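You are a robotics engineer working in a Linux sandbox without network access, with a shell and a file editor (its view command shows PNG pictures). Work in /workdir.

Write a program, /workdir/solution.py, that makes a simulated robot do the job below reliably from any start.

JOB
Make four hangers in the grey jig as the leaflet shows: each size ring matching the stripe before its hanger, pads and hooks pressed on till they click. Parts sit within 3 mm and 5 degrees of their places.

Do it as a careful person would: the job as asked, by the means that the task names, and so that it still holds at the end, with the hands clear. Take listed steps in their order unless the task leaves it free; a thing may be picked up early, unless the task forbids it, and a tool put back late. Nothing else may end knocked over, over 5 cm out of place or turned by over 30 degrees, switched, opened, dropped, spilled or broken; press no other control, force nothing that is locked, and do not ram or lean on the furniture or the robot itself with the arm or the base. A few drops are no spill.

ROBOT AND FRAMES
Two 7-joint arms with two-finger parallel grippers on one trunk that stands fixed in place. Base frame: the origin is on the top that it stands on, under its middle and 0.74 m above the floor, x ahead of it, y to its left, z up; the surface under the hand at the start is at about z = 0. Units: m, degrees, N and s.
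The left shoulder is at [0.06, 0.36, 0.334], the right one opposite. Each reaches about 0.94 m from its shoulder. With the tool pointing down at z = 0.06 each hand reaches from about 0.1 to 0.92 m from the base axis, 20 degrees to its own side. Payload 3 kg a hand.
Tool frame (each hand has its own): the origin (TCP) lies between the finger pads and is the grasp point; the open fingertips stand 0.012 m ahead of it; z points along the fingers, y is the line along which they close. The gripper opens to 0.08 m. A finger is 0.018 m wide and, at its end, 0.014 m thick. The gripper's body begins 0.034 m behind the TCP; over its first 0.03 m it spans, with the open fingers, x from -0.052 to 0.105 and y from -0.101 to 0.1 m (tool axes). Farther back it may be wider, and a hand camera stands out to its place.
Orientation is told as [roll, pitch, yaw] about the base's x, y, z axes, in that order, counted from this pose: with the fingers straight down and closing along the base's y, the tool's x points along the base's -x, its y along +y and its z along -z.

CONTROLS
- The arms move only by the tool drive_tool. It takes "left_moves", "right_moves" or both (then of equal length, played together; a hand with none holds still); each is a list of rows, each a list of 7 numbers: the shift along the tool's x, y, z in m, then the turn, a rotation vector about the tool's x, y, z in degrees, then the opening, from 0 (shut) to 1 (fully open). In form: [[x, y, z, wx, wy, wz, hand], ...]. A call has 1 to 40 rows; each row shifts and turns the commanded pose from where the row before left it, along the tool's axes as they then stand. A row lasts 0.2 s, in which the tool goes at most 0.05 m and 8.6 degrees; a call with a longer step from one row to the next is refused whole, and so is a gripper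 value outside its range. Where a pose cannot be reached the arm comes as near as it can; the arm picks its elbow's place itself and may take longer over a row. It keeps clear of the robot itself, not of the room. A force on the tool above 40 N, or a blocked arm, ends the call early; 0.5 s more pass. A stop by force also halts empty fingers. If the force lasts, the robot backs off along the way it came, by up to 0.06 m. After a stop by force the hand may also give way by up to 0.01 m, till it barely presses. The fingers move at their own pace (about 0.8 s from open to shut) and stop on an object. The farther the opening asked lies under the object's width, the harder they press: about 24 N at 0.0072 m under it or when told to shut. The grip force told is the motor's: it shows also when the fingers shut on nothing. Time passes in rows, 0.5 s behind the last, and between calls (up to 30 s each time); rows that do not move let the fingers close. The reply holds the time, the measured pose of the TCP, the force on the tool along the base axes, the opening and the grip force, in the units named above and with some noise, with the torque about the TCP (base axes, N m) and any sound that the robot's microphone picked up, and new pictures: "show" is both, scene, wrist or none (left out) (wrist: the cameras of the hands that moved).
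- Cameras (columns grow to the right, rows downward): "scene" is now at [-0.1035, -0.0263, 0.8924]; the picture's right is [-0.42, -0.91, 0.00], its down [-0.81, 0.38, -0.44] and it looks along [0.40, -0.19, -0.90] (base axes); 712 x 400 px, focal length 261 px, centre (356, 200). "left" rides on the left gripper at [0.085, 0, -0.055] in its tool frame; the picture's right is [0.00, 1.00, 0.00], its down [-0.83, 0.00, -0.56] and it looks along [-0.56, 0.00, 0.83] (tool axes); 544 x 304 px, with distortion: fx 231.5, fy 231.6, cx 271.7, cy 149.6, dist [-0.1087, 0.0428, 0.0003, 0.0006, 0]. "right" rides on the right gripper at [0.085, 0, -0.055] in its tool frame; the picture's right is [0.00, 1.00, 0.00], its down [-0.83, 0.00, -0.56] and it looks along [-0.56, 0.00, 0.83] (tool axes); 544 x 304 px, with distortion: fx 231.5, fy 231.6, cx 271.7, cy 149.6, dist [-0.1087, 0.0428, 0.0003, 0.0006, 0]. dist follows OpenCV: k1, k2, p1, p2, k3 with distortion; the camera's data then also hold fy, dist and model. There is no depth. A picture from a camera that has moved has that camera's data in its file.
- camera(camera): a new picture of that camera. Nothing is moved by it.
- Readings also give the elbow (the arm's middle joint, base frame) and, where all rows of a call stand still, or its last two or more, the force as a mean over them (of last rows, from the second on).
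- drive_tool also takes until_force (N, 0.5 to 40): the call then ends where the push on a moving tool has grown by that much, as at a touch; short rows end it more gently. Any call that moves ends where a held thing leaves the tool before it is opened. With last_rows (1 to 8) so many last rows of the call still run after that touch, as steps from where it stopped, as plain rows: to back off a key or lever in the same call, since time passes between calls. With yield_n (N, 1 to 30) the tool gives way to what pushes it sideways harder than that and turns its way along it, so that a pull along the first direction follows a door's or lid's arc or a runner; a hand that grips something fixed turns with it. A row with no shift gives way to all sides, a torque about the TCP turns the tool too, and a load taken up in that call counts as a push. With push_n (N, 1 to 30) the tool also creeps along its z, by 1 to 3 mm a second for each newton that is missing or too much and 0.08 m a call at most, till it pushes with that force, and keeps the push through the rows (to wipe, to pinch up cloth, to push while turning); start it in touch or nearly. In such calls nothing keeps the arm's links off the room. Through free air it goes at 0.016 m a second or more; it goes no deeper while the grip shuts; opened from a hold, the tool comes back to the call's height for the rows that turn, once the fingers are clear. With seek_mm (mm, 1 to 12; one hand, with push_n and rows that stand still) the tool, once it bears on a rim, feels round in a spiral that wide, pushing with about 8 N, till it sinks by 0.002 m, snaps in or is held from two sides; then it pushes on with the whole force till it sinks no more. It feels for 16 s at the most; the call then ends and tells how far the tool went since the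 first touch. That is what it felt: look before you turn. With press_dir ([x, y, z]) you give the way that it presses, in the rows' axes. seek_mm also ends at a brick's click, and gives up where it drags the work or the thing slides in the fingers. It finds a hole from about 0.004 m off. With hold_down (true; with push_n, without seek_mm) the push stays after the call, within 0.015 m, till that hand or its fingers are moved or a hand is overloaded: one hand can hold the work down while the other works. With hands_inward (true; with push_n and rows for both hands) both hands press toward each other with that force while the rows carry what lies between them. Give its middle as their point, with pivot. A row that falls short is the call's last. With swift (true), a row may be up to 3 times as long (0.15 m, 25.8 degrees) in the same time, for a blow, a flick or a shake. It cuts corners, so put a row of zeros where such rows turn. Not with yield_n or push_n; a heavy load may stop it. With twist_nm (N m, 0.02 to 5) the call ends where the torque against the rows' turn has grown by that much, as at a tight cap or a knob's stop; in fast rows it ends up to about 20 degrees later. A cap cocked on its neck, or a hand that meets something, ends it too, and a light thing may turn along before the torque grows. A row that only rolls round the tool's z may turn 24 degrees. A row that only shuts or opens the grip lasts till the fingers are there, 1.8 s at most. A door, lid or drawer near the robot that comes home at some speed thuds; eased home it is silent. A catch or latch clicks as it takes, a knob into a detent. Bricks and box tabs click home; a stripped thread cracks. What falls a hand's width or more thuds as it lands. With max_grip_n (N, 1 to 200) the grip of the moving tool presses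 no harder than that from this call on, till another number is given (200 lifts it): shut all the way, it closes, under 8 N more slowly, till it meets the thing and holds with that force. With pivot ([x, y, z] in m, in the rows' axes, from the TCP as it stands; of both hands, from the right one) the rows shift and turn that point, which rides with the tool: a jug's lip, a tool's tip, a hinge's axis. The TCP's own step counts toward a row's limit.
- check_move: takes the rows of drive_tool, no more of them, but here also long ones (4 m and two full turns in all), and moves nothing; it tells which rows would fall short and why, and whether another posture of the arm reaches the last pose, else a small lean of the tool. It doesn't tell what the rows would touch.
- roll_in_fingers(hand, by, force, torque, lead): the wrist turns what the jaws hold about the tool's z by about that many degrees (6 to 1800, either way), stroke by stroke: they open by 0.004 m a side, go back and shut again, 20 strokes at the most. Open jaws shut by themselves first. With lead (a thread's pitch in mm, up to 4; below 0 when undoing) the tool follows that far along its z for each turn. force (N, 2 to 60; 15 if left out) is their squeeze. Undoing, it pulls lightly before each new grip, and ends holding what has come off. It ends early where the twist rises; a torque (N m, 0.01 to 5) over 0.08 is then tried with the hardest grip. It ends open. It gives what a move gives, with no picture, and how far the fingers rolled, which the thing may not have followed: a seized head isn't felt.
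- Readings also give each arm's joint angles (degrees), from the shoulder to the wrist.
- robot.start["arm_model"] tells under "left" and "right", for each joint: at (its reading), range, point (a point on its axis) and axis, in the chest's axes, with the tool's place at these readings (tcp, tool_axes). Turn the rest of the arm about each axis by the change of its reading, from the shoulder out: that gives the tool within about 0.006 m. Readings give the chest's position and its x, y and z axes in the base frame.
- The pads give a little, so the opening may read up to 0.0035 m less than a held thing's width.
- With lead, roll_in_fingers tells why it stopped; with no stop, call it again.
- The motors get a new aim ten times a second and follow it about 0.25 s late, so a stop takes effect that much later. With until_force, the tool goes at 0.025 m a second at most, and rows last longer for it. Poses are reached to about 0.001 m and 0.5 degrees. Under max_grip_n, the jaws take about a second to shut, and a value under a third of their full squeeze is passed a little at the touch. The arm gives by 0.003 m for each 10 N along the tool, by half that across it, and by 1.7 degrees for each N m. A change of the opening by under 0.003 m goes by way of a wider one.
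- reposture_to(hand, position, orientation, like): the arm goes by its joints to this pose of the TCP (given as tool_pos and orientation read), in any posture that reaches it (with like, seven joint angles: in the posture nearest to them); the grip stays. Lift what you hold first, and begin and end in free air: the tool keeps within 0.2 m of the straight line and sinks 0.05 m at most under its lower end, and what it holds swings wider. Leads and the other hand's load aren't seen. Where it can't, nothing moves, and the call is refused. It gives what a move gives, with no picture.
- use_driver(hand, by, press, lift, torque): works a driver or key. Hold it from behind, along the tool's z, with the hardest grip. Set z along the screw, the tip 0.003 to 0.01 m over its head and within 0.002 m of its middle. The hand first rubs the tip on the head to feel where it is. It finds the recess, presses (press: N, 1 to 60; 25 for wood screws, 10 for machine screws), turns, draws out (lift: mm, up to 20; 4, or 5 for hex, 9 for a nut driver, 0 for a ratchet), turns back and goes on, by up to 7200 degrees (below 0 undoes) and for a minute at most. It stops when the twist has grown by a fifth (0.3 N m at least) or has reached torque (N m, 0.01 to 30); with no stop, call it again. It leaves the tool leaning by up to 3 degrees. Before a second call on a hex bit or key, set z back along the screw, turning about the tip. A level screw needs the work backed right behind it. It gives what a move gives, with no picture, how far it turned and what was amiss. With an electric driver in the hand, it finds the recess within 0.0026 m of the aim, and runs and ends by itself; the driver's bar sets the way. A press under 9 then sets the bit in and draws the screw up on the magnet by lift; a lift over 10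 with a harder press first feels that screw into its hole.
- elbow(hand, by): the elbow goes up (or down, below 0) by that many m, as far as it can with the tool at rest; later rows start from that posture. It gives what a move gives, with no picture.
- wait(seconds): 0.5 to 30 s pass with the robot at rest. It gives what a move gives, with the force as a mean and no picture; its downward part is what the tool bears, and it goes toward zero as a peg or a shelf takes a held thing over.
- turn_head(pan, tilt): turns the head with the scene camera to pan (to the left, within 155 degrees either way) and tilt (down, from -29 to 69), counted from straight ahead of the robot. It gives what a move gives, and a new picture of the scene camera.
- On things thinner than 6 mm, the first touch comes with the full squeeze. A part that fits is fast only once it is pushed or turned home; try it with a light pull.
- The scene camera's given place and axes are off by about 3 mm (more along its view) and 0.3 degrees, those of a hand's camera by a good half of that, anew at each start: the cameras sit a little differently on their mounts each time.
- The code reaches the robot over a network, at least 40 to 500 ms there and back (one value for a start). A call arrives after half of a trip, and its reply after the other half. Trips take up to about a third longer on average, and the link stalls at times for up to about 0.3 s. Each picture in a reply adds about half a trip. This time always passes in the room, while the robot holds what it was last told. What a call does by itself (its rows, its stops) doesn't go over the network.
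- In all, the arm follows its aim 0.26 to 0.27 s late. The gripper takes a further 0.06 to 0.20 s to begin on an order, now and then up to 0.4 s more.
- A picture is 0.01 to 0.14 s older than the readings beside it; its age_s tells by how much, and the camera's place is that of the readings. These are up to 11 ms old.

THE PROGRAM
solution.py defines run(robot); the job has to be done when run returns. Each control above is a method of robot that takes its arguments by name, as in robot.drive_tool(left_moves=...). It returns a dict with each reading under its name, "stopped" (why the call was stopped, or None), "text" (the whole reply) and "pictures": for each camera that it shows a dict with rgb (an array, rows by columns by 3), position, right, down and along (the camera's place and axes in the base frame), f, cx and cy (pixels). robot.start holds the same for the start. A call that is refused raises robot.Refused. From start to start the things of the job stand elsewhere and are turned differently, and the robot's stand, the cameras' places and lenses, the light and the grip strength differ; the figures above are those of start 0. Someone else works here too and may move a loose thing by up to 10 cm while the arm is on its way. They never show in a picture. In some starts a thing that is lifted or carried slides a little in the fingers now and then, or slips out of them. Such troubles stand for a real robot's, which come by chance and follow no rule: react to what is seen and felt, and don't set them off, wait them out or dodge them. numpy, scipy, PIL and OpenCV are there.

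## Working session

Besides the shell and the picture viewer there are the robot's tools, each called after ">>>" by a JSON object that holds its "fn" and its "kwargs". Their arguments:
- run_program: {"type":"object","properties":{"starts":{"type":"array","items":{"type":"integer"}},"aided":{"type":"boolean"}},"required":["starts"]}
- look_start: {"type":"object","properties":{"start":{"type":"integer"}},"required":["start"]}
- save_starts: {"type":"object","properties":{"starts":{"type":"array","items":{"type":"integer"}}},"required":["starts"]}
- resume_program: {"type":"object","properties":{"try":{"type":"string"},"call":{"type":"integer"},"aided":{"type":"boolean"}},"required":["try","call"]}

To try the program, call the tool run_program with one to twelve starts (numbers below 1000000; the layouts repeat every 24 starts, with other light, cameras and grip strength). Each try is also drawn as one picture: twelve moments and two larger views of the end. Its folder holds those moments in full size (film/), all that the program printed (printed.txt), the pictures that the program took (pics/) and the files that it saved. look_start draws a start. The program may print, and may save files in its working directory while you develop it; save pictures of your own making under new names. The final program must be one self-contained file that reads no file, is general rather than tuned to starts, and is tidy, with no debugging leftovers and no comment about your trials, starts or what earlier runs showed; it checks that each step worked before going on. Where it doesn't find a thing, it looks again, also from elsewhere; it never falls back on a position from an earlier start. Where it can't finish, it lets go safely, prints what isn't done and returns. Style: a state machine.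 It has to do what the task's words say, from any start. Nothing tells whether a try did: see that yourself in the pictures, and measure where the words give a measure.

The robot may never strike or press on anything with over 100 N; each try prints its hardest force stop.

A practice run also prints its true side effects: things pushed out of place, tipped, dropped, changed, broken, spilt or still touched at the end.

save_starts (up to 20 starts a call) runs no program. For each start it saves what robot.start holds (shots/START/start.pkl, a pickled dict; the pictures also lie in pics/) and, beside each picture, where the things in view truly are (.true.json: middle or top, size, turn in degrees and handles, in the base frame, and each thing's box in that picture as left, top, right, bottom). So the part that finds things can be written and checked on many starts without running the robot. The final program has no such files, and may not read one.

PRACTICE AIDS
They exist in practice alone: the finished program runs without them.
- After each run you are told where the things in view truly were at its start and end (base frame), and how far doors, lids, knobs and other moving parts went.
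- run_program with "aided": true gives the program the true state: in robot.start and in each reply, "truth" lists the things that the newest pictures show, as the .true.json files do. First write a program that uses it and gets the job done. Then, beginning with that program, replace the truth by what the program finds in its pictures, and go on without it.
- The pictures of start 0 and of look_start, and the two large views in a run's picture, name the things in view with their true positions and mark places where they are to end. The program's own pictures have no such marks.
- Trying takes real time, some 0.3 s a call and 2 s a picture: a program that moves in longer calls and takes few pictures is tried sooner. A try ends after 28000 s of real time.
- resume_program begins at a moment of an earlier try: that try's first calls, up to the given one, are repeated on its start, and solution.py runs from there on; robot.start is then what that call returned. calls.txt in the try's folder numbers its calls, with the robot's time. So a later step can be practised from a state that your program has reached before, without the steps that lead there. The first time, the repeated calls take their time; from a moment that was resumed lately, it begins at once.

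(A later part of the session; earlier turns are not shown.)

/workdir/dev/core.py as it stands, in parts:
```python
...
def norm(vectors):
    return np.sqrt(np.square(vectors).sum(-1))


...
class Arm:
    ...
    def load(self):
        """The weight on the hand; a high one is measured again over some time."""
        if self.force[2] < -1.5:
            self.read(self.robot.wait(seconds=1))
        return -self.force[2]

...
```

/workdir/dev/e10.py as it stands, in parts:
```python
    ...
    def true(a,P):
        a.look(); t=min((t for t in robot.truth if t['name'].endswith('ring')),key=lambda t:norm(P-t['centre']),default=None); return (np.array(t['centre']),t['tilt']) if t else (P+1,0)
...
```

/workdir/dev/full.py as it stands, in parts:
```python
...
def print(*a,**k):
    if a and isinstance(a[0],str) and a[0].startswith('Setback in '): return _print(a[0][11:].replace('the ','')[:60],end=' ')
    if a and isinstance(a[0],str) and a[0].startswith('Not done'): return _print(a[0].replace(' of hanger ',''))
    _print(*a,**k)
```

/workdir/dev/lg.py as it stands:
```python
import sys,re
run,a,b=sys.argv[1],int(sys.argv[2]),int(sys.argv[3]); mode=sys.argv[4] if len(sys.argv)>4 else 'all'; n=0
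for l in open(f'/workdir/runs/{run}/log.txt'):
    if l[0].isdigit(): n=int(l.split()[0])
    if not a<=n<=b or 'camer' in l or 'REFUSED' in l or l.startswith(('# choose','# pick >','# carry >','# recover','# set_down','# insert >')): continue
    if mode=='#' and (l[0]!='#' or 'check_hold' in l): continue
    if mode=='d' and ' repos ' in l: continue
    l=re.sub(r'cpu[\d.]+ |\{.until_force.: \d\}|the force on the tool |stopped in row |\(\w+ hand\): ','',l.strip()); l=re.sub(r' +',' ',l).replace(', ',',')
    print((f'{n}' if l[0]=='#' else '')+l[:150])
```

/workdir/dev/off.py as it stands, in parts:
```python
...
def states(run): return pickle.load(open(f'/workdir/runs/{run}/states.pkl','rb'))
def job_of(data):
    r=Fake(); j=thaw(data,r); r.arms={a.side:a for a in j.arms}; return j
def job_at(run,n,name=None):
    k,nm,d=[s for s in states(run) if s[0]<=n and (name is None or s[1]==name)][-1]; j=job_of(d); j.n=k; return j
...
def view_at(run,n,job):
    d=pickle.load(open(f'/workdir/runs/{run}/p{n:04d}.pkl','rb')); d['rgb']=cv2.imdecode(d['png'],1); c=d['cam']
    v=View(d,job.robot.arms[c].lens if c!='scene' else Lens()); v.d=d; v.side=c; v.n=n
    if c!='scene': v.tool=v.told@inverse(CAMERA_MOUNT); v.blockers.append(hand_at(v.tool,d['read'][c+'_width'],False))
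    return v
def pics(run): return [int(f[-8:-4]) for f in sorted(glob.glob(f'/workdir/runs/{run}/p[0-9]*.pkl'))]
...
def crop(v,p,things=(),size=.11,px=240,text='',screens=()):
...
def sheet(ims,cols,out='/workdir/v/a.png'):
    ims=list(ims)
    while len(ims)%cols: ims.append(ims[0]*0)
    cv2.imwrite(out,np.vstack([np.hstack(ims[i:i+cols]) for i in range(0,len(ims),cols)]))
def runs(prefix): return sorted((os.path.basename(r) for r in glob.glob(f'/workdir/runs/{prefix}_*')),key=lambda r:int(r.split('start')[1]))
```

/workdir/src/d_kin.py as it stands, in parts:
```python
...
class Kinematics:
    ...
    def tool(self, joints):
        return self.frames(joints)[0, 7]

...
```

View /workdir/runs/029_start47/film.png

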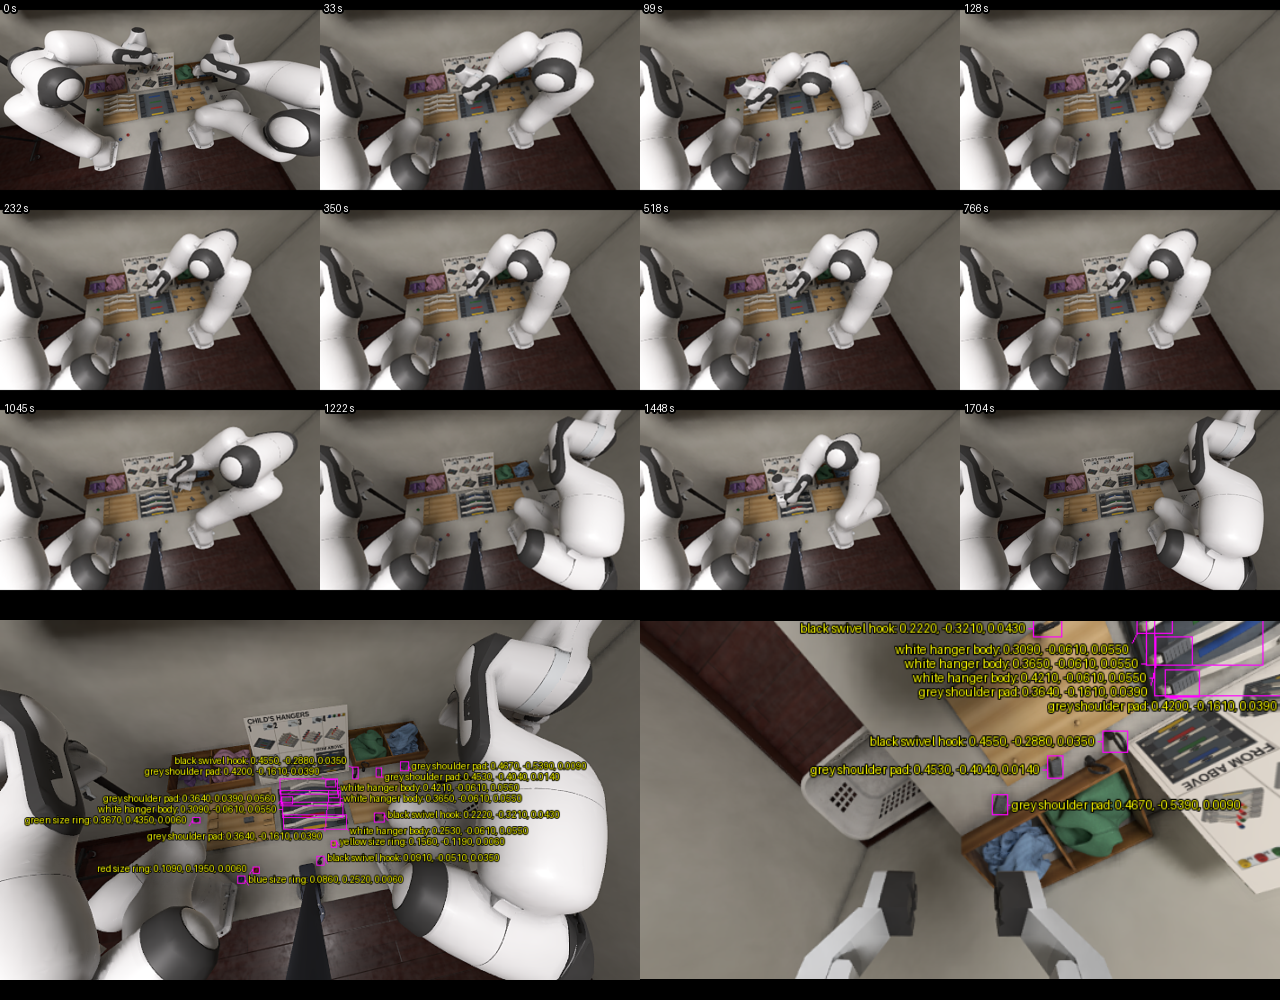

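```bash
cd /workdir; cat src/h_station.py src/g_fit.py; grep -n "^def " src/i_parts.py; sed -n '/^def seen_in_hand/,/^$/p;/^def presence/,/^$/p' src/i_parts.py; sed -n 36,57p src/c_shapes.py
```

```text
# ------------------------------------------------------------------------------------------- finding the station

CELL = 0.003
ON_THE_LEVEL = {"shift_mm": (10, 10, 0.01), "turn_deg": (0.001, 0.001, 10)}


def ground_grid(low, high, height):
    xs, ys = np.arange(low[0], high[0], CELL), np.arange(low[1], high[1], CELL)
    return np.stack(np.meshgrid(xs, ys, height, indexing="ij"), axis=-1)[:, :, 0]


def mean_on(grid, views, images):
    """The mean of the pictures' values on a grid of points."""
    total, count = 0, 1e-3
    for view, image in zip(views, images):
        pixels = view.project(grid)
        free = sample(view.free, pixels).astype(np.float32)
        total, count = total + free * sample(image, pixels), count + free
    return total / count


def rectangle_mean(image, size, yaw, offset=0.0):
    """For each cell of a ground grid, the mean over a turned rectangle that lies offset along its own x."""
    half = int((norm(size) / 2 + abs(offset)) / CELL) + 1
    cells = (np.indices((2 * half + 1,) * 2).transpose(1, 2, 0) - half) * CELL
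    kernel = (abs(cells @ turn(Z, yaw)[:2, :2] - (offset, 0)) <= np.divide(size, 2)).all(-1)
    return cv2.filter2D(image, -1, (kernel / kernel.sum()).astype(np.float32), borderType=cv2.BORDER_CONSTANT)


def find_jig(views):
    """The jig's frame and its stripes' colours from near to far, or None."""
    grid = ground_grid((0.1, -0.6), (0.65, 0.6), STRIPE_Z)
    tints = [mean_on(grid, views, [tinted(view.chroma, hue, 0.22, 25) for view in views]) for hue in HUES.values()]
    best, found = 0.5, None
    for yaw in range(-15, 16, 3):
        stripes = np.array([[rectangle_mean(tint, (0.012, 0.1), yaw, x) - rectangle_mean(tint, (0.05, 0.1), yaw, x)
                             for tint in tints] for x in STRIPE_X]) / 0.7
        score = stripes.max(1).mean(0)
        i, j = np.unravel_index(score.argmax(), score.shape)
        colours = [list(HUES)[k] for k in stripes[:, :, i, j].argmax(1)]
        if score[i, j] > best and len(set(colours)) == 4:
            best, found = score[i, j], (pose(grid[i, j] * (1, 1, 0), turn(Z, yaw)), colours)
    return found


def calibrate(frame, views):
    """Fits the jig's frame and the hand cameras' places on their mounts to the stripes. Returns the frame."""
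    lenses = list({id(view.lens): view.lens for view in views}.values())
    stripes = Thing("stripes", STRIPES, frame)
    fit(stripes, views, creases=False, **ON_THE_LEVEL)
    frame = stripes.frame
    spreads = np.r_[0.01, 0.01, 0.05, np.tile(np.repeat([0.002, 0.004], 3), len(lenses))]

    def misfit(unknowns, matches):
        values = unknowns * spreads
        stripes.frame = frame @ pose((values[0], values[1], 0), spin(Z * values[2]))
        for lens, offset in zip(lenses, values[3:].reshape(-1, 6)):
            lens.offset = pose(offset[:3], spin(offset[3:]))
        return np.concatenate([0.3 * unknowns] + [
            clear * (((view.project(to_world(stripes.frame, edges.points)) - edges.pixels) * edges.normals).sum(1) - out)
            for view, edges, (out, clear) in matches])

    solution = np.zeros(len(spreads))
    for reach in (5, 4, 3, 2):
        seen = [(view, visible_edges(view, stripes, creases=False)) for view in views]
        found = [(view, edges, find_edges(view, edges, reach)) for view, edges in seen if len(edges.points)]
        solution = least_squares(misfit, solution, args=(found,), loss="soft_l1", f_scale=0.3).x
        misfit(solution, found)
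    return stripes.frame if edge_support(stripes, views) > 0.6 else None


def balance_colours(frame, views):
    """Sets a camera's cast by the grey table before the jig, and its vividness by the stripes."""
    def median_chroma(local):
        points = to_world(frame, local.reshape(-1, 3))
        return np.median(np.vstack([sample(view.chroma, view.project(points))[view.shows(points)] for view in views]), 0)

    lens = views[0].lens
    lens.cast = lens.cast + lens.vividness * median_chroma(ground_grid((-0.19, -0.2), (-0.13, 0.2), 0))
    lens.vividness *= float(np.mean([norm(median_chroma(ground_grid((x - 0.003, -0.04), (x + 0.004, 0.04), STRIPE_Z)))
                                     for x in STRIPE_X]))


def find_boards(jig, views):
    """The bodies' rack, left of the jig, and the board of the hooks and pads, right of it."""
    local = ground_grid(*TABLE_SPAN, BOARD_TOP)
    wood = mean_on(to_world(jig, local), views, [tinted(view.chroma, 38, 0.3, 20) for view in views])
    boards = []
    for kind, shape, side in (("rack", RACK, 1), ("board", BOARD, -1)):
        plate, plates = Shape(shape.pieces[:1], 8), []
        for yaw in range(-15, 16, 3):
            scores = rectangle_mean(wood * (side * local[..., 1] > 0), 2 * shape.half[:2], yaw)
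            best = np.unravel_index(scores.argmax(), scores.shape)
            plates.append((scores[best], Thing(kind, plate, jig @ pose(local[best] * (1, 1, 0), turn(Z, yaw)))))
        plates = [thing for score, thing in sorted(plates, key=lambda pair: -pair[0])[:5] if score > 0.3]
        for thing in plates:
            fit(thing, views, reaches=(14, 10, 8, 6, 4, 3), creases=False, **ON_THE_LEVEL)
        if plates:
            boards.append(Thing(kind, shape, max(plates, key=lambda thing: edge_support(thing, views)).frame, 0.001))
    return boards


# ------------------------------------------------------------------------------------ fitting shapes to pictures

@dataclass
class Edges:
    """Points on a thing's visible edges: in its own frame, and in a picture with their outward normals.

    Lower edges melt into the thing's shadow, so their lengths count for less.
    """
    points: np.ndarray
    pixels: np.ndarray
    normals: np.ndarray
    lengths: np.ndarray
    outer: np.ndarray


def visible_edges(view, thing, screens=(), creases=True):
    shape = thing.shape
    to_eye = unit(to_local(thing.frame, view.eye) - shape.edge)
    front_a, front_b = (shape.face_a * to_eye).sum(1) > 0, (shape.face_b * to_eye).sum(1) > 0
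    outer = front_a != front_b
    sharp = (shape.face_a * shape.face_b).sum(1) < 0.65
    chosen = np.flatnonzero(outer | (front_a & sharp & creases))
    places = to_world(thing.frame, shape.edge[chosen])
    outward = unit(shape.face_a + shape.face_b)[chosen] @ thing.frame[:3, :3].T
    pixels = view.project(places)
    along = view.project(places + MM * shape.tangent[chosen] @ thing.frame[:3, :3].T) - pixels
    normals = unit(along[:, ::-1] * (1, -1))
    normals *= np.where(((view.project(places + MM * outward) - pixels) * normals).sum(1) < 0, -1, 1)[:, None]
    shown = view.shows(places + 0.3 * MM * outward, [thing, *screens])
    lengths = norm(along) * shape.length[chosen] / MM * np.where(outward[:, 2] < -0.5, 0.35, 1)
    return Edges(shape.edge[chosen][shown], pixels[shown], normals[shown], lengths[shown], outer[chosen][shown])


def find_edges(view, edges, reach):
    """For each edge point, how far out along its normal the picture's edge lies (px) and how clear that is (0 to 1)."""
    offsets = np.arange(-reach - 1, reach + 1.1, 0.5)
    lines = edges.pixels[:, None] + offsets[:, None] * edges.normals[:, None]
    sideways = edges.normals[:, None, ::-1] * (1, -1)
    left, middle, right = (sample(view.smooth, lines + side * sideways) for side in (-1, 0, 1))
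    profile = (left + middle + right) / 3
    step = norm(profile[:, 2:] - profile[:, :-2]) + 1e-6
    slant = norm(right - left)[:, 1:-1] / 2 / step
    contrast = step / (norm(profile[:, 1:-1]) + 40)
    clear = contrast ** 2 / (contrast ** 2 + 0.02 ** 2) / (1 + (slant / 0.45) ** 4)
    before, here, after = step[:, :-2], step[:, 1:-1], step[:, 2:]
    peaks = np.where((here >= before) & (here > after), clear[:, 1:-1], 0)
    merit = peaks * contrast[:, 1:-1] ** 0.3 * np.exp(-(offsets[2:-2] / reach) ** 2)
    best = (np.arange(len(merit)), merit.argmax(1))
    between = (after - before)[best] / np.maximum(2 * (2 * here - before - after)[best], 1e-6)
    return offsets[2:-2][best[1]] + 0.5 * np.clip(between, -0.5, 0.5), peaks[best]


def fit(thing, views, screens=(), reaches=(6, 4, 3, 2, 1.5), shift_mm=10, turn_deg=20, about=None, creases=True):
    """Moves a thing till its edges lie on the pictures'.

    Edges are sought within each reach (mm) in turn. Shift and turn say how far the thing may be off, along and about
    the axes of the given frame; without one, of the base's axes through its middle.
    """
    start, about = thing.frame, pose(thing.middle) if about is None else about
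    pivot = about[:3, 3]
    scaled = np.kron(np.eye(2), about[:3, :3]) / np.r_[np.ones(3) * shift_mm * MM, np.radians(np.ones(3) * turn_deg)]
    stiffness = scaled @ scaled.T
    for reach_mm in reaches:
        slopes, errors, weights, scales = [np.zeros((0, 6))], [], [], []
        for view in views:
            edges = visible_edges(view, thing, screens, creases)
            if len(edges.points) > 3:
                reach = np.clip(round(reach_mm * MM * view.focus[0] / norm(thing.middle - view.eye)), 2, 14)
                offsets, clear = find_edges(view, edges, reach)
                places = to_world(thing.frame, edges.points)
                moved = view.project(places[:, None] + 1e-4 * np.eye(3)) - edges.pixels[:, None]
                slope = np.einsum("nij,nj->ni", moved, edges.normals) / 1e-4
                slopes.append(np.hstack([slope, np.cross(places - pivot, slope)]))
                errors.extend(offsets)
                weights.extend(clear * edges.lengths * np.where(edges.outer, 0.3, 0.2))
                scales.extend([reach / 3] * len(offsets))
        slopes = np.vstack(slopes)
        drift = np.r_[pivot - about[:3, 3], spin_of(thing.frame[:3, :3] @ start[:3, :3].T)]
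        change = np.zeros(6)
        for width in (4, 2, 1, 1):
            misfit = (errors - slopes @ change) / np.multiply(scales, width)
            weighted = slopes.T * (weights / (1 + misfit ** 2) ** 2)
            change = np.linalg.solve(weighted @ slopes + stiffness, weighted @ errors - stiffness @ drift)
        thing.frame = pose(pivot + change[:3], spin(change[3:])) @ shifted(thing.frame, -pivot)
        pivot = pivot + change[:3]


def edge_support(thing, views, screens=(), creases=False):
    """The share of a thing's visible edges that the pictures bear out."""
    found, total = 0.0, 10.0
    for view in views:
        edges = visible_edges(view, thing, screens, creases)
        if len(edges.points):
            offsets, clear = find_edges(view, edges, 2)
            found += edges.lengths @ (clear * np.exp(-(offsets / 1.2) ** 2))
            total += edges.lengths.sum()
    return found / total


16:def looks(view, kind, colour=""):
38:def outlines(kind, count=40):
56:def outline_scores(kind, colour, frames, views, gap):
73:def scatter(frames, pivot, shift, turn_deg, random):
82:def likely_poses(kind, colour, place, views, floors, level):
106:def edge_nearness(view, reach):
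120:def body_scores(frames, views, reach, count):
137:def likely_bodies(place, reach, views, known):
164:def certainty(part, views, screens):
186:def ribbing(pad, views):
198:def best_views(place, views, screens, count=4):
211:def right_way_up(pad, views, screens):
223:def settled(part, world):
231:def judge(part, views, world, level):
250:def seen_in_hand(part, tool, view, slides):
260:def presence(part, views, world):
267:def identify(kind, colour, place, views, world):
279:def stray_bodies(views, world, low, high):
292:def spots(kinds, views, world, low, high):
316:def admit(guesses, views, world, enough=PERHAPS):
328:def update_parts(world, views, around=None, reach=0.12):
def seen_in_hand(part, tool, view, slides):
    """A held part as the hand's camera shows it: it may have swung, and have slid down by one of the given lengths."""
    down = unit(tool[:3, 1] * tool[2, 1] - Z)
    about = pose(tool[:3, 3], np.column_stack([np.cross(tool[:3, 1], down), tool[:3, 1], down]))
    guesses = [replace(part, frame=shifted(part.frame, slide * down)) for slide in slides]
    for guess in guesses:
        fit(guess, [view], reaches=(5, 3, 2, 1.5, 1), shift_mm=(0.5, 0.2, 0.5), turn_deg=(3, 2, 0.5), about=about)
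    return max(guesses, key=lambda guess: edge_support(guess, [view], creases=True))

def presence(part, views, world):
    """How well (0 to 1) the pictures show a part just where it is meant to be."""
    seen, screens = replace(part), world.screens(part.middle, part)
    fit(seen, views, screens, reaches=(2, 1.5, 1), shift_mm=0.5, turn_deg=0.5)
    return edge_support(seen, views, screens, creases=True) * (norm(seen.middle - part.middle) < 0.003)

ACROSS = turn(Z, -90)

# The jig's frame lies on the table under its middle; x runs from each stripe to its slot.
SLOT_X = (np.arange(4) - 1.5) * 0.056
STRIPE_X = SLOT_X - 0.016
STRIPE_Z = 0.0124
STRIPES = Shape([box((-7, 7), (-50, 50), (-0.1, 0)) + (x, 0, STRIPE_Z) for x in STRIPE_X], 5)
JIG_SLOTS = [pose((x, 0, 0.012), ACROSS) for x in SLOT_X]
JIG_BLOCKS = [(-104, -90.5), (-77.5, -34.5), (-21.5, 21.5), (34.5, 77.5), (90.5, 104)]
JIG = Shape([box((-108, 108), (-140, 140), (0, 12))]
            + [box(xs, (95 * side, 131 * side), (12, 22)) for xs in JIG_BLOCKS for side in (-1, 1)]
            + [box((-104, 104), (131 * side, 139 * side), (12, 22)) for side in (-1, 1)], 8)

BOARD_TOP = 0.008
RACK_SLOTS = [pose((x, 0, BOARD_TOP), ACROSS) for x in (-0.043, 0.001, 0.045, 0.089)]
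RACK_BLOCKS = [(-63, -51), (-36, -7), (8, 37), (52, 81), (96, 109)]
RACK = Shape([box((-125, 125), (-140, 140), (0, 8))]
             + [box(xs, (95 * side, 132 * side), (8, 16)) for xs in RACK_BLOCKS for side in (-1, 1)]
             + [box((-63, 109), (132 * side, 138 * side), (8, 16)) for side in (-1, 1)], 8)
BOARD = Shape([box((-110, 110), (-140, 140), (0, 8))]
              + [lathe([(3.8, 8), (3.8, 20)], 8) + (0.068, y, 0) for y in (-0.102, -0.034, 0.034, 0.102)], 8)
```

```bash
cd /workdir/dev; export OMP_NUM_THREADS=1 OPENBLAS_NUM_THREADS=1; cat > q14.py <<'E'
from off import *
import collections
D=collections.defaultdict(list); O=collections.defaultdict(list)
for run in runs('027')+runs('028')+runs('029'):
    for n,name,d in states(run):
        if name in('insert','release'):
            j=job_of(d); a=j.arm
            if name=='insert': D[j.part.kind,round(j.grasp.width*1e3)].append(round((a.width-a.held_width)*1e4))
            elif j.part.fitted and run!='029_start47': O[j.part.kind].append(1e3*((a.tool@a.hold)-j.goal)[:3,3])
for k in sorted(D): print(k,sorted(collections.Counter(D[k]).items()))
for k in O:
    o=np.array(O[k]); print(k,len(o),np.percentile(norm(o[:,:2]),[50,90,98,100]),np.percentile(o[:,2],[0,5,50,95,100]))
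E
python q14.py
```

```text
('body', 12) [(-10, 9), (-8, 2), (-7, 1), (-6, 3), (-1, 1), (0, 65), (1, 6)]
('hook', 5) [(0, 43)]
('pad', 21) [(-6, 1), (-4, 1), (-3, 1), (-2, 1), (-1, 4), (0, 131), (1, 1)]
('ring', 22) [(-9, 1), (-6, 1), (-4, 1), (-3, 1), (-1, 2), (0, 41), (1, 1), (3, 2)]
body 68 [0.668 1.436 2.806 3.019] [-0.599 -0.482 -0.054  0.2    0.4  ]
pad 132 [0.549 1.039 1.87  3.541] [-0.904 -0.402  0.101  1.651 11.485]
ring 50 [0.782 2.746 4.514 4.876] [-1.002 -0.601  0.005  1.074  3.129]
hook 43 [0.798 1.436 2.315 6.21 ] [-0.947 -0.171  0.485  1.171  1.443]
```

```bash
cd /workdir; python dev/lg.py 029_start30 428 462 d | cut -c1-140; echo; python dev/lg.py 029_start44 655 675 d| cut -c1-140;  python dev/lg.py 029_start44 720 740 d| cut -c1-140
```

```text
429# inspect > plan pad[ 0.168 -0.339 0.008] yaw83 tilt0 c0.63 TRUE d[-0.5 -1. 0.5] yaw83 tilt0
429# plan > pick pad[ 0.168 -0.339 0.008] yaw83 tilt0 c0.63 left w45 open61 roughTrue lean[33,33] -> STAGE [ 0.321 -0.289 0.008]
437 check l
438 drive l 829.0 [0.2021,-0.3322,0.1058] [0.5,-32.9,-167.2] [0.1,0.9,-0.9] 0.0365
439 drive l {'max_grip_n': 200} 831.1 [0.2028,-0.3331,0.1057] [0.5,-33.0,-167.1] [1.3,0.2,-0.4] 0.0603
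440 check l
441 drive l 834.8 [0.1996,-0.3316,0.0521] [0.0,-32.8,-166.8] [0.7,-0.4,-0.4] 0.0603
443 drive l 837.8 [0.1826,-0.3352,0.0222] [-0.3,-33.2,-166.7] [0.1,0.0,-0.3] 0.0603
444 drive l {'max_grip_n': 6} 840.5 [0.1828,-0.3353,0.0222] [-0.3,-33.2,-166.7] [-0.3,-0.6,0.0] 0.0389
445 drive l 842.7 [0.1999,-0.332,0.0516] [-0.3,-33.2,-166.7] [0.1,0.1,0.2] 0.0391
446 drive l 844.0 [0.2005,-0.3313,0.1056] [0.5,-32.9,-167.4] [0.4,-0.1,-0.7] 0.0369
446# lift > carry pad[ 0.168 -0.339 0.008] yaw83 tilt0 c0.63
447# TROUBLE carry stopped the held thing left the tool; the commanded pose is now the measured one pad[ 0.168 -0.339 0.008] yaw83 tilt0 c0.
448# TROUBLE check_hold the pad slid in the fingers pad[ 0.19 -0.334 0.092] yaw83 tilt0 c0.63 TRUE d[-36.9 -10.2 -83.4] yaw103 tilt180
448# TROUBLE replan the pad slid in the fingers pad[ 0.19 -0.334 0.092] yaw83 tilt0 c0.63 TRUE d[-36.9 -10.2 -83.4] yaw103 tilt180
448# check_hold > None pad[ 0.188 -0.334 0.089] yaw83 tilt1 c0.63 TRUE d[-34.9 -9.8 -79.7] yaw103 tilt180
448# replan > carry pad[ 0.188 -0.334 0.089] yaw83 tilt1 c0.63 left w45 open61 roughTrue lean[33,33] -> STAGE [ 0.321 -0.289 0.008]
449# TROUBLE check_hold the pad slipped out of the fingers pad[ 0.32 -0.29 0.094] yaw90 tilt0 c0.63 TRUE d[-11.9 130. -54.7] yaw-90 tilt0
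449# TROUBLE carry the pad slipped out of the fingers pad[ 0.32 -0.29 0.094] yaw90 tilt0 c0.63 TRUE d[-11.9 130. -54.7] yaw-90 tilt0
460# TROUBLE inspect no pad is to be seen where it was pad[ 0.321 -0.289 0.016] yaw90 tilt0 c0.63 TRUE d[-12.7 129. 22.5] yaw-90 tilt0

657# inspect > plan yellowring[0.483 0.439 0.006] yaw-74 tilt180 c0.66 TRUE d[0.3 0.5 0. ] yaw-103 tilt0
657# plan > pick yellowring[0.483 0.439 0.006] yaw-74 tilt180 c0.66 left w22 open38 roughTrue lean[24,24] -> STAGE [ 0.219 0.649 -0. ]
659 drive l {'max_grip_n': 200} 1194.5 [0.4775,0.4393,0.106] [-0.1,-23.9,-4.3] [-0.2,0.9,0.7] 0.0384
660 check l
661 drive l 1198.0 [0.477,0.4388,0.0567] [0.1,-24.3,-4.8] [-0.2,-0.6,-0.8] 0.0384
663 drive l 1200.8 [0.4765,0.4393,0.0217] [-0.1,-23.8,-4.7] [-0.7,-0.6,-0.5] 0.0384
664 drive l {'max_grip_n': 6} 1203.5 [0.4765,0.4392,0.0216] [-0.1,-23.8,-4.7] [-0.7,0.7,-0.5] 0.02
665 drive l 1205.5 [0.4767,0.439,0.0567] [-0.1,-23.8,-4.2] [-0.1,0.1,-0.5] 0.02
666 drive l 1206.8 [0.4761,0.4384,0.106] [0.1,-24.3,-4.3] [-0.6,0.5,-0.1] 0.02
666# lift > carry yellowring[0.483 0.439 0.006] yaw-74 tilt180 c0.66
667# check_hold > None yellowring[0.22 0.649 0.09 ] yaw-90 tilt0 c0.66 TRUE d[ -46.1 -332.2 -84.5] yaw171 tilt0
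668 check l
669 drive l 1215.0 [0.2137,0.6511,0.0565] [0.2,-24.2,-20.3] [-0.3,-0.2,-0.7] 0.02
669# check_hold > None yellowring[0.22 0.649 0.041] yaw-90 tilt0 c0.66 TRUE d[ -45.7 -332. -34.9] yaw171 tilt0
670 drive l 1216.7 [0.2132,0.6519,0.03] [-0.2,-23.9,-20.1] [0.7,0.4,0.1] 0.02
671 drive l 1219.8 [0.2138,0.6521,0.0213] [0.0,-23.8,-20.1] [-0.1,0.5,-1.4] 0.02 13 changed by as much as was asked; the commanded pose now 
672 drive l {'max_grip_n': 200} 1220.8 [0.2137,0.652,0.0212] [0.0,-23.8,-20.1] [-0.2,0.4,-0.6] 0.0379
673 drive l 1223.2 [0.2114,0.6516,0.1057] [0.0,-23.8,-20.1] [0.7,0.4,-0.1] 0.0379
673# release > choose yellowring[0.22 0.65 0.006] yaw-90 tilt0 c0.66 TRUE d[ -45.7 -333. -0. ] yaw171 tilt0
721# inspect > plan redring[0.173 0.316 0.006] yaw-162 tilt180 c0.72 TRUE d[ 1.4 1.1 -0. ] yaw171 tilt0
721# plan > pick redring[0.173 0.316 0.006] yaw-162 tilt180 c0.72 left w22 open38 roughTrue lean[24,24] -> STAGE [ 0.199 0.649 -0. ]
725 drive l {'max_grip_n': 200} 1373.2 [0.2279,0.3035,0.1069] [0.1,-12.1,168.0] [0.0,0.2,0.5] 0.0376
726 check l
727 drive l 1377.0 [0.2015,0.3102,0.0494] [-0.2,-11.8,168.0] [0.3,-0.1,0.3] 0.0376
729 drive l 1380.0 [0.1892,0.3118,0.0168] [-0.1,-23.8,167.7] [-0.1,0.0,0.1] 0.0376 10 changed by as much as was asked; the commanded pose no
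730 drive l {'max_grip_n': 6} 1383.4 [0.1893,0.3123,0.0168] [0.1,-23.8,167.5] [0.9,-0.7,0.5] 0.0001
731 drive l {'max_grip_n': 200} 1384.5 [0.1893,0.3123,0.0168] [0.1,-23.8,167.5] [0.7,-0.8,0.2] 0.0379
731# TROUBLE pick the fingers did not close on the ring as planned redring[0.173 0.316 0.006] yaw-162 tilt180 c0.72 TRUE d[ 1.4 1.1 -0. ] ya
732 drive l 1386.4 [0.2283,0.3044,0.1061] [0.1,-12.3,168.0] [0.0,0.2,0.2] 0.0379
739# inspect > plan redring[0.151 0.319 0.006] yaw-93 tilt0 c0.70 TRUE d[ 0.7 0.4 -0. ] yaw93 tilt0
739# TROUBLE plan there is no way to take the ring redring[0.151 0.319 0.006] yaw-93 tilt0 c0.70 TRUE d[ 0.7 0.4 -0. ] yaw93 tilt0
```

```bash
cd /workdir; sed -n 1,35p src/c_shapes.py; sed -n 78,103p src/c_shapes.py; ls /tmp/w*.pkl | tr '\n' ' '; cd dev; export OMP_NUM_THREADS=1 OPENBLAS_NUM_THREADS=1; python - <<'E'
from off import *
import json
seen={}
for run in sorted(glob.glob('/workdir/runs/02[2-9]_*')):
    run=os.path.basename(run); L=int(run.split('start')[1])%24
    try: j=job_of([s for s in states(run) if s[1]=='choose'][0][2])
    except Exception as e: continue
    seen[L]=(run,[(p.kind,p.middle) for p in j.world.parts])
for L in range(24):
    if L not in seen:
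        P=[]
        for f in glob.glob(f'/workdir/shots/{L}/pics/*.true.json'):
            d=json.load(open(f)); d=d if isinstance(d,list) else d.get('things',d)
            P+=[(t['name'].split()[-1],np.array(t['centre'])) for t in d if 'centre' in t]
        seen[L]=('shot',P)
    o={(k,int(1e3*min(norm(p[:2]-(.06,s*.36)) for s in(1,-1))),int(p[0]*1e3),int(p[1]*1e3)) for k,p in seen[L][1]}
    print(L,seen[L][0],sorted([x for x in o if x[1]<165],key=lambda x:x[1]))
E
```

```text
# ------------------------------------------------------------------------- the kit, the station and the hand (mm)

def mirrored(outlines):
    return [[(side * x, z) for x, z in outline] for outline in outlines for side in (-1, 1)]


BODY_OUTLINES = [[(0, 34), (30, 30), (30, 56), (14, 62), (0, 62)],
                 [(30, 30), (60, 15), (60, 42.4), (40, 52.2), (30, 56)],
                 [(60, 15), (78.5, 8), (78.5, 33), (60, 42.4)],
                 [(78.5, 8), (100, 0), (121.5, 0), (121.5, 28), (78.5, 28)],
                 [(121.5, 0), (128, 0), (130, 4), (130, 20), (126, 30), (122, 32), (121.5, 28)]]
HOOK_WIRE = [(0, 21), (0, 27.2), (14.2, 40.8), (16.9, 48.5), (15.8, 56.1), (11.3, 62.8), (4.8, 66.5), (-2.7, 67),
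             (-9.5, 64.3), (-14.7, 58.8), (-17, 51.4), (-16, 44.3)]
PAD_TOP = np.vstack([box((-20, 20), (-10.3, 10.3), (10,)), box((-20, 20), (-10, 10), (17,))])
RIB_PITCH = 6
RING_RIM = lathe([(11, 0), (11, 12), (4.6, 0), (4.6, 12)], 24).reshape(4, 24, 3)

SHAPES = {
    "body": Shape([slab(outline, 6) for outline in mirrored(BODY_OUTLINES)]
                  + [lathe([(4, 61), (4, 85), (3.4, 86)], 12)], 4),
    "pad": Shape([PAD_TOP] + [box((-20, 20), (7.3 * side, 10.3 * side), (0, 10)) for side in (-1, 1)], 2.5),
    "ring": Shape([RING_RIM[:, np.arange(k, k + 3) % 24].reshape(-1, 3) for k in range(0, 24, 2)], 2.5),
    "hook": Shape([lathe([(7.8, 0), (7.8, 17), (4, 22)], 16)] + wire(HOOK_WIRE, 2.7), 2.5),
}
PART_BALLS = {
    "body": np.array([(x, 0, 50 - 0.33 * abs(x), 24) for x in range(-120, 121, 24)] + [(0, 0, 74, 14)]) * MM,
    "pad": np.array([(-10, 0, 9, 17), (10, 0, 9, 17)]) * MM,
    "ring": np.array([(0, 0, 6, 13)]) * MM,
    "hook": np.array([(0, 0, 12, 15), (0, 0, 50, 22)]) * MM,
}

# Places on a body. A hook in its place lies in the body's plane, its tip to the left as on the leaflet.
PAD_SEATS = [pose((x, 0, 0.018)) for x in (-0.1, 0.1)]
RING_SEAT = pose((0, 0, 0.062))
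HOOK_SEAT = pose((0, 0, 0.074))
FINGERTIP = box((-9, 9), (0,), (12,))
PALM = [np.vstack([box((-15, 15), (-98, 98), (-34,)), box((-22, 22), (-104, 104), (-48, -125))]),
        box((-31, 31), (-50, 50), (-105, -50)),
        box((-53, -31), (-20, 20), (-84, -48)),
        slab([(75, -64), (95, -51), (109, -71), (89, -85)], 14),
        slab([(30, -100), (30, -89), (82, -70), (85, -80)], 8),
        lathe([(46, -180), (46, -105)], 10)]


@lru_cache(maxsize=None)
def hand_shape(opening_mm, with_palm=True):
    half = opening_mm / 2
    fingers = []
    for side in (-1, 1):
        fingers.append(box((-9, 9), (side * half, side * (half + 14)), (-6, 12)))
        fingers.append(np.vstack([box((-9, 9), (side * (half + 8), side * (half + 14)), (-6,)),
                                  box((-11, 11), (side * (half + 8), side * (half + 27)), (-22, -34))]))
    return Shape(fingers + (PALM if with_palm else []), 6)


def hand_at(frame, opening, with_palm=True):
    return Thing("hand", hand_shape(round(opening / MM), with_palm), frame)


# The hand camera's place and axes (right, down, along) in the tool's frame.
CAMERA_MOUNT = pose((0.0851, 0, -0.0556), np.column_stack([Y, turn(Y, -34.2) @ -X, turn(Y, -34.2) @ Z]))
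/tmp/w012_start8.pkl /tmp/w013_start0.pkl /tmp/w013_start1.pkl /tmp/w013_start15.pkl /tmp/w013_start16.pkl /tmp/w013_start19.pkl /tmp/w013_start21.pkl /tmp/w013_start22.pkl /tmp/w013_start3.pkl /tmp/w013_start4.pkl /tmp/w013_start5.pkl /tmp/w013_start6.pkl /tmp/w013_start9.pkl 0 027_start0 [('pad', 130, 182, -312), ('pad', 133, 164, -443), ('pad', 161, 177, -250)]
1 shot []
2 028_start2 [('hook', 130, 189, -373), ('pad', 157, 216, -378)]
3 shot []
4 029_start28 [('pad', 123, 159, -433), ('pad', 158, 198, -437)]
5 027_start5 [('ring', 119, 175, 391), ('hook', 128, 182, -398), ('pad', 147, 183, -439)]
6 029_start30 [('ring', 108, 162, 395), ('pad', 110, 168, -339), ('hook', 139, 193, -401), ('pad', 143, 60, -503)]
7 029_start31 [('ring', 112, 165, 399), ('ring', 160, 219, 340)]
8 shot []
9 shot []
10 022_start10 [('pad', 116, 100, -468), ('pad', 124, 174, -312), ('ring', 145, 192, 299), ('pad', 152, 159, -245)]
11 029_start35 [('ring', 110, 77, 468), ('ring', 156, 163, 243)]
12 022_start12 [('hook', 119, 178, -373), ('pad', 126, 165, -291), ('ring', 141, 195, 319), ('ring', 148, 140, 484)]
13 029_start37 [('ring', 118, 120, 461)]
14 029_start38 [('pad', 127, 177, -310), ('ring', 132, 190, 337), ('pad', 148, 159, -471)]
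15 shot [('ring', 159, 218, 378)]
16 022_start16 [('hook', 131, 190, -339), ('ring', 135, 194, 351), ('hook', 144, 179, -441), ('pad', 161, 165, -237)]
17 shot [('pad', 147, 54, -213), ('ring', 159, 194, 273)]
18 shot []
19 028_start19 [('pad', 116, 176, -366), ('hook', 144, 156, -252), ('pad', 164, 178, -473)]
20 029_start44 [('ring', 121, 172, 315)]
21 028_start21 [('ring', 114, 173, 375), ('pad', 132, 190, -340)]
22 022_start22 [('pad', 120, 58, -239), ('hook', 126, 181, -325), ('hook', 127, 171, -298), ('ring', 163, 191, 263)]
23 029_start47 [('ring', 111, 86, 251)]
```

```bash
cd /workdir; python dev/lg.py 029_start37 239 248 d | cut -c1-150;  python dev/lg.py 029_start37 346 356 d | cut -c1-150; python dev/lg.py 029_start37 500 512 d | cut -c1-150; python dev/lg.py 029_start31 524 532 d | cut -c1-150
```

```text
239# inspect > plan pad[ 0.379 -0.104 0.016] yaw77 tilt0 c0.56 TRUE d[75.2 53.6 -2.5] yaw166 tilt14
239# plan > pick pad[ 0.379 -0.104 0.016] yaw77 tilt0 c0.56 left w40 open49 roughFalse lean[0,0] -> STAGE [ 0.14 -0.13 -0. ]
243 drive l {'max_grip_n': 200} 475.4 [0.3794,-0.1035,0.0994] [0.1,-0.1,-12.9] [0.2,0.2,-0.1] 0.0493
244 check l
245 drive l 478.7 [0.3778,-0.1038,0.0569] [0.1,-0.1,-12.9] [0.0,0.2,-0.2] 0.0493
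247 drive l 481.4 [0.3788,-0.1035,0.0312] [0.2,-0.1,-12.9] [-0.1,0.1,1.0] 0.0493 8 changed by as much as was asked; the commanded pose now li
248 drive l 482.6 [0.379,-0.1034,0.0314] [0.0,0.4,-12.4] [0.1,0.1,1.5] 0.0493 2 changed by as much as was asked; the commanded pose now li
248# TROUBLE pick the left hand met something pad[ 0.379 -0.104 0.016] yaw77 tilt0 c0.56 TRUE d[75.2 53.6 -2.5] yaw166 tilt14
349# inspect > plan pad[ 0.395 -0.173 0.016] yaw-16 tilt0 c0.50 TRUE d[ 24.1 212.5 22.5] yaw-90 tilt0
349# plan > pick pad[ 0.395 -0.173 0.016] yaw-16 tilt0 c0.50 right w21 open37 roughFalse lean[0,0] -> pad of hanger 3 [0.307 0.24 0.03 ]
351 drive r {'max_grip_n': 200} 689.5 [0.3911,-0.1712,0.0989] [-0.1,0.1,163.8] [0.5,-0.1,-0.4] 0.0365
352 check r
353 drive r 692.7 [0.3905,-0.1712,0.0581] [0.0,0.1,164.3] [-0.4,-0.1,-0.7] 0.0365
355 drive r 695.5 [0.3914,-0.172,0.0314] [0.1,0.1,163.8] [0.9,0.5,0.1] 0.0364 8 changed by as much as was asked; the commanded pose now l
356 drive r 696.7 [0.3913,-0.1729,0.031] [0.1,0.1,163.9] [1.0,-1.1,0.4] 0.0367 2 changed by as much as was asked; the commanded pose now l
356# TROUBLE pick the right hand met something pad[ 0.395 -0.173 0.016] yaw-16 tilt0 c0.50 TRUE d[ 24.1 212.5 22.5] yaw-90 tilt0
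500# inspect > plan pad[ 0.379 -0.104 0.016] yaw-105 tilt0 c0.57 TRUE d[-15.8 144.2 22.5] yaw-90 tilt0
500# plan > pick pad[ 0.379 -0.104 0.016] yaw-105 tilt0 c0.57 right w27 open43 roughTrue lean[12,12] -> STAGE [ 0.34 -0.13 0.008]
502 drive r {'max_grip_n': 200} 998.5 [0.3795,-0.1021,0.1027] [0.2,-12.2,-114.8] [0.1,0.0,0.0] 0.0434
503 check r
504 drive r 1001.8 [0.3793,-0.1017,0.062] [-0.1,-11.8,-114.7] [-0.7,-0.8,0.1] 0.0434
506 drive r 1005.0 [0.38,-0.1024,0.0254] [-0.1,-11.8,-114.7] [0.3,-0.1,0.7] 0.0434
507 drive r {'max_grip_n': 6} 1007.9 [0.3798,-0.1024,0.0251] [-0.2,-11.8,-114.7] [-0.3,0.0,0.3] 0.0209
508 drive r 1010.3 [0.3796,-0.1017,0.0612] [0.2,-12.2,-114.9] [-0.5,-0.4,-0.8] 0.0209
509 drive r 1011.7 [0.3795,-0.103,0.1026] [0.2,-12.1,-114.8] [-0.2,0.1,-0.2] 0.0209
509# lift > carry pad[ 0.379 -0.104 0.016] yaw-105 tilt0 c0.57
510# check_hold > None pad[ 0.34 -0.13 0.094] yaw135 tilt0 c0.57 TRUE d[ 22.7 170.2 -55.1] yaw-90 tilt0
511 check r
512 drive r 1017.8 [0.3408,-0.1309,0.062] [-0.2,-12.4,124.9] [0.1,0.2,-0.2] 0.0209
512# check_hold > None pad[ 0.34 -0.129 0.053] yaw135 tilt1 c0.57 TRUE d[ 23.4 169.2 -14.4] yaw-90 tilt0
525 check l
526 drive l 962.8 [0.3131,0.5138,0.0642] [0.1,0.2,-37.1] [0.3,0.6,1.0] 0.038
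527 drive l {'max_grip_n': 200} 963.7 [0.3131,0.5138,0.0642] [0.1,0.2,-37.1] [-0.2,-0.2,1.1] 0.038
528 check l
529 drive l 965.3 [0.3143,0.5128,0.0581] [-0.2,-0.2,-37.1] [0.1,0.8,-0.4] 0.038
531 drive l 968.0 [0.3182,0.5104,0.0296] [0.3,-11.6,-37.2] [0.1,-0.3,0.8] 0.038 8 changed by as much as was asked; the commanded pose now li
532 drive l 969.0 [0.318,0.5106,0.0297] [0.1,-12.0,-37.1] [0.1,0.0,-0.4] 0.038 2 changed by as much as was asked; the commanded pose now li
532# TROUBLE pick the left hand met something greenring[0.32 0.509 0.014] yaw83 tilt0 c0.69 TRUE d[0.2 1.3 0. ] yaw-67 tilt0
```

```bash
cd /workdir/dev; export OMP_NUM_THREADS=1 OPENBLAS_NUM_THREADS=1; python - <<'E'
from off import *
ims=[]
for run,n,last in(('029_start37',239,246),('029_start37',349,354),('029_start31',523,530)):
    j=job_at(run,last,'pick'); P=[k for k in pics(run) if k<=last][-3:]
    for k in P:
        v=view_at(run,k,j); ims.append(crop(v,j.part.middle,[j.part],size=.08 if '37' in run else .14,text=f'{run[4:]} {k}'))
    ims.append(crop(v,j.part.middle,[] if '37' in run else j.world.boards,size=.08 if '37' in run else .14))
sheet(ims,4)
E
sed -n '/^def likely_poses/,/^def edge_near/p;/^def certainty/,/^def seen_in/p;/^def identify/,/^def stray/p' ../src/i_parts.py
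```

```text
def likely_poses(kind, colour, place, views, floors, level):
    """A random search, from coarse to fine, for the poses near a place whose outline fits the pictures best."""
    random, shape = np.random.default_rng(0), SHAPES[kind]
    count = {"pad": 700, "ring": 300, "hook": 2500 if level else 12000}[kind]
    angles = np.column_stack([random.choice((RESTS if level else LEANS)[kind], count), random.uniform(0, 360, count)])
    frames = np.tile(np.eye(4), (count, 1, 1))
    frames[:, :3, :3] = Rotation.from_euler("xyz", angles, degrees=True).as_matrix()
    frames[:, :3, 3] = place - frames[:, :3, :3] @ ANCHORS[kind]
    frames[:, 2, 3] = random.choice(floors, count) - (frames[:, 2, :3] @ shape.corners.T).min(1)
    shifts, turns = (X + Y, Z) if level else (X + Y + Z,) * 2
    frames = scatter(frames, shape.middle, 0.004 * shifts * (1, 1, 0.4), 0, random)
    scores = outline_scores(kind, colour, frames, views, 0.0028).mean(0)
    for keep, size in ((24, 2.5), (16, 2), (14, 1.5), (12, 1.1), (10, 0.8), (8, 0.5)):
        parents = frames[np.argsort(-scores)[:keep]]
        brood = scatter(np.repeat(parents, 25, 0), shape.middle, 0.7 * size * MM * shifts,
                        np.degrees(size * MM / min(shape.radius, 0.05)) * turns, random)
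        brood[::25] = parents
        scores = outline_scores(kind, colour, brood, views, size * MM).mean(0).reshape(keep, 25)
        frames, scores = brood.reshape(keep, 25, 4, 4)[np.arange(keep), scores.argmax(1)], scores.max(1)
        if scores.max() < 0.22:
            return []
    return list(frames[np.argsort(-scores)[:2 if level else 6]])


def edge_nearness(view, reach):
def certainty(part, views, screens):
    """How well (0 to 1) the pictures show such a part at its pose: its tint, and its edges in all directions."""
    found, weakest, tinged, total = 0.0, 0.0, 0.0, 20.0
    for view in views:
        edges = visible_edges(view, part, screens)
        if len(edges.points):
            tint, cue = looks(view, part.kind, part.colour)
            offsets, clear = find_edges(view, edges, 2)
            inner, outer = (edges.pixels + side * edges.normals for side in (-1.5, 1.5))
            mask = view.outline([part])
            on_outline = sample(mask, outer + edges.normals / 2) == 0
            falls = ramp(np.nan_to_num(sample(cue, inner) - sample(cue, outer)), -0.04, 0.1)
            lengths = edges.lengths * np.where(on_outline, 1, 0.7)
            borne_out = lengths * clear * np.exp(-(offsets / 1.6) ** 2) * np.where(on_outline, 0.5 + 0.5 * falls, 1)
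            across = (edges.normals @ lathe([(1 / MM, 0)], 16)[:8, :2].T) ** 4
            found += borne_out.sum()
            weakest += lengths.sum() * (borne_out @ across / (lengths @ across + 1)).min()
            tinged += lengths.sum() * np.nan_to_num(tint[mask > 0]).mean()
            total += lengths.sum()
    return float(np.sqrt(found * weakest) / total * ramp(tinged / total, -0.05, 0.12))


def ribbing(pad, views):
    """How strongly the pictures show ribs on the face that is taken for a pad's top; None if none sees that face."""
    face = to_world(pad.frame, box(np.arange(-18, 18, 0.5), range(-6, 7), (17.5,)))
    strengths = []
    for view in views:
        if angle_between(view.eye - pad.middle, pad.frame[:3, 2]) < 72 and view.shows(face).all():
            ribs = np.log(sample(view.rgb, view.project(face)).reshape(6, 2 * RIB_PITCH, -1).mean(2) + 8)
            waves = np.fft.rfft(ribs - np.linspace(0, 1, 2 * RIB_PITCH) * np.gradient(ribs.mean(1))[:, None])[:, 1:3]
            strengths.append(norm(np.median(np.hstack([waves.real, waves.imag]), 0)) / (2 * RIB_PITCH))
    return max(strengths, default=None)


def best_views(place, views, screens, count=4):
    """The nearest views, from different sides, that show a place."""
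    marks = place + 0.01 * np.vstack([X, -X, Y, -Y, Z, 0 * Z])
    merits = {view: view.shows(marks, screens).mean() ** 2 / norm(view.eye - place) for view in views}
    chosen = []
    while len(chosen) < count and merits and max(merits.values()) > 0.8:
        best = max(merits, key=merits.get)
        chosen.append(best)
        merits = {view: merit * (0.6 + 0.4 * ramp(angle_between(view.eye - place, best.eye - place), 0, 30))
                  for view, merit in merits.items() if view is not best}
    return chosen


def right_way_up(pad, views, screens):
    """A pad's outline is much the same on each of its four long faces; its channel and its ribs tell them apart."""
    def merit(guess):
        ribs = ribbing(guess, views)
        return (certainty(guess, views, screens) + 0.04 * (guess.tilt < 45)
                + (0 if ribs is None else np.interp(ribs, (0.003, 0.014, 0.03), (-0.04, 0.1, 0.2))))

    middle = pose(pad.shape.middle)
    return max((replace(pad, frame=pad.frame @ middle @ pose(axes=turn(X, roll)) @ inverse(middle))
                for roll in (0, 90, 180, 270)), key=merit)


def settled(part, world):
    """The part as it comes to rest when it is let go just above a level place."""
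    up = max((part.frame[:3, :3] @ turn(X, tilt)[2] for tilt in REST_TILTS[part.kind]), key=lambda up: up[2])
    tipping = pose(part.middle, turn(unit(np.cross(up, Z)), angle_between(up, Z))) @ pose(-part.middle)
    part = replace(part, frame=tipping @ part.frame)
    return replace(part, frame=shifted(part.frame, (world.floor(part.middle[None])[0] - part.bottom) * Z))


def judge(part, views, world, level):
    """Fits a guess to the pictures and rates it. It has to rest on something, and likelier does so level."""
    screens = world.screens(part.middle)
    fit(part, views, screens, reaches=(3, 2, 1.5, 1), **(ON_THE_LEVEL if level else {}))
    if not level:
        rest = settled(part, world)
        points, moved = (to_world(thing.frame, part.shape.points) for thing in (rest, part))
        feet = points[points[:, 2] < rest.bottom + 2 * MM]
        if (norm(points - moved).max() < 0.0045 and norm(spin_of(inverse(rest.frame) @ part.frame)) < 0.14
                and np.mean(abs(world.floor(feet) - rest.bottom) < MM) > 0.9):
            return judge(rest, views, world, level=True)
    roughly_known = (world.room + world.mounts) * (part.kind == "body")
    gap = min(max(part.gap(thing), 0 if thing in roughly_known else -1) for thing in world.near(part.middle, 0.2))
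    part.certainty = certainty(part, views, screens) * float(ramp(abs(gap), 0.012, 0.002)) * (1 if level else 0.92)
    if not level:
        part.frame = shifted(part.frame, np.clip(-min(map(part.gap, world.supports)), 0, 0.003) * Z)
    return part


def seen_in_hand(part, tool, view, slides):
def identify(kind, colour, place, views, world):
    """The parts of a kind that fit the pictures best near a place."""
    views = best_views(place, views, world.screens(place))
    floors = world.floor(place + 0.012 * np.array([X, Y, -X, -Y]))
    parts = []
    for level in (True, False):
        if len(views) > 1 and not any(part.certainty > 0.72 for part in parts):
            parts += [judge(Thing(kind, SHAPES[kind], frame, colour=colour), views, world, level)
                      for frame in likely_poses(kind, colour, place, views[:3], floors, level)]
    return parts


def stray_bodies(views, world, low, high):
```

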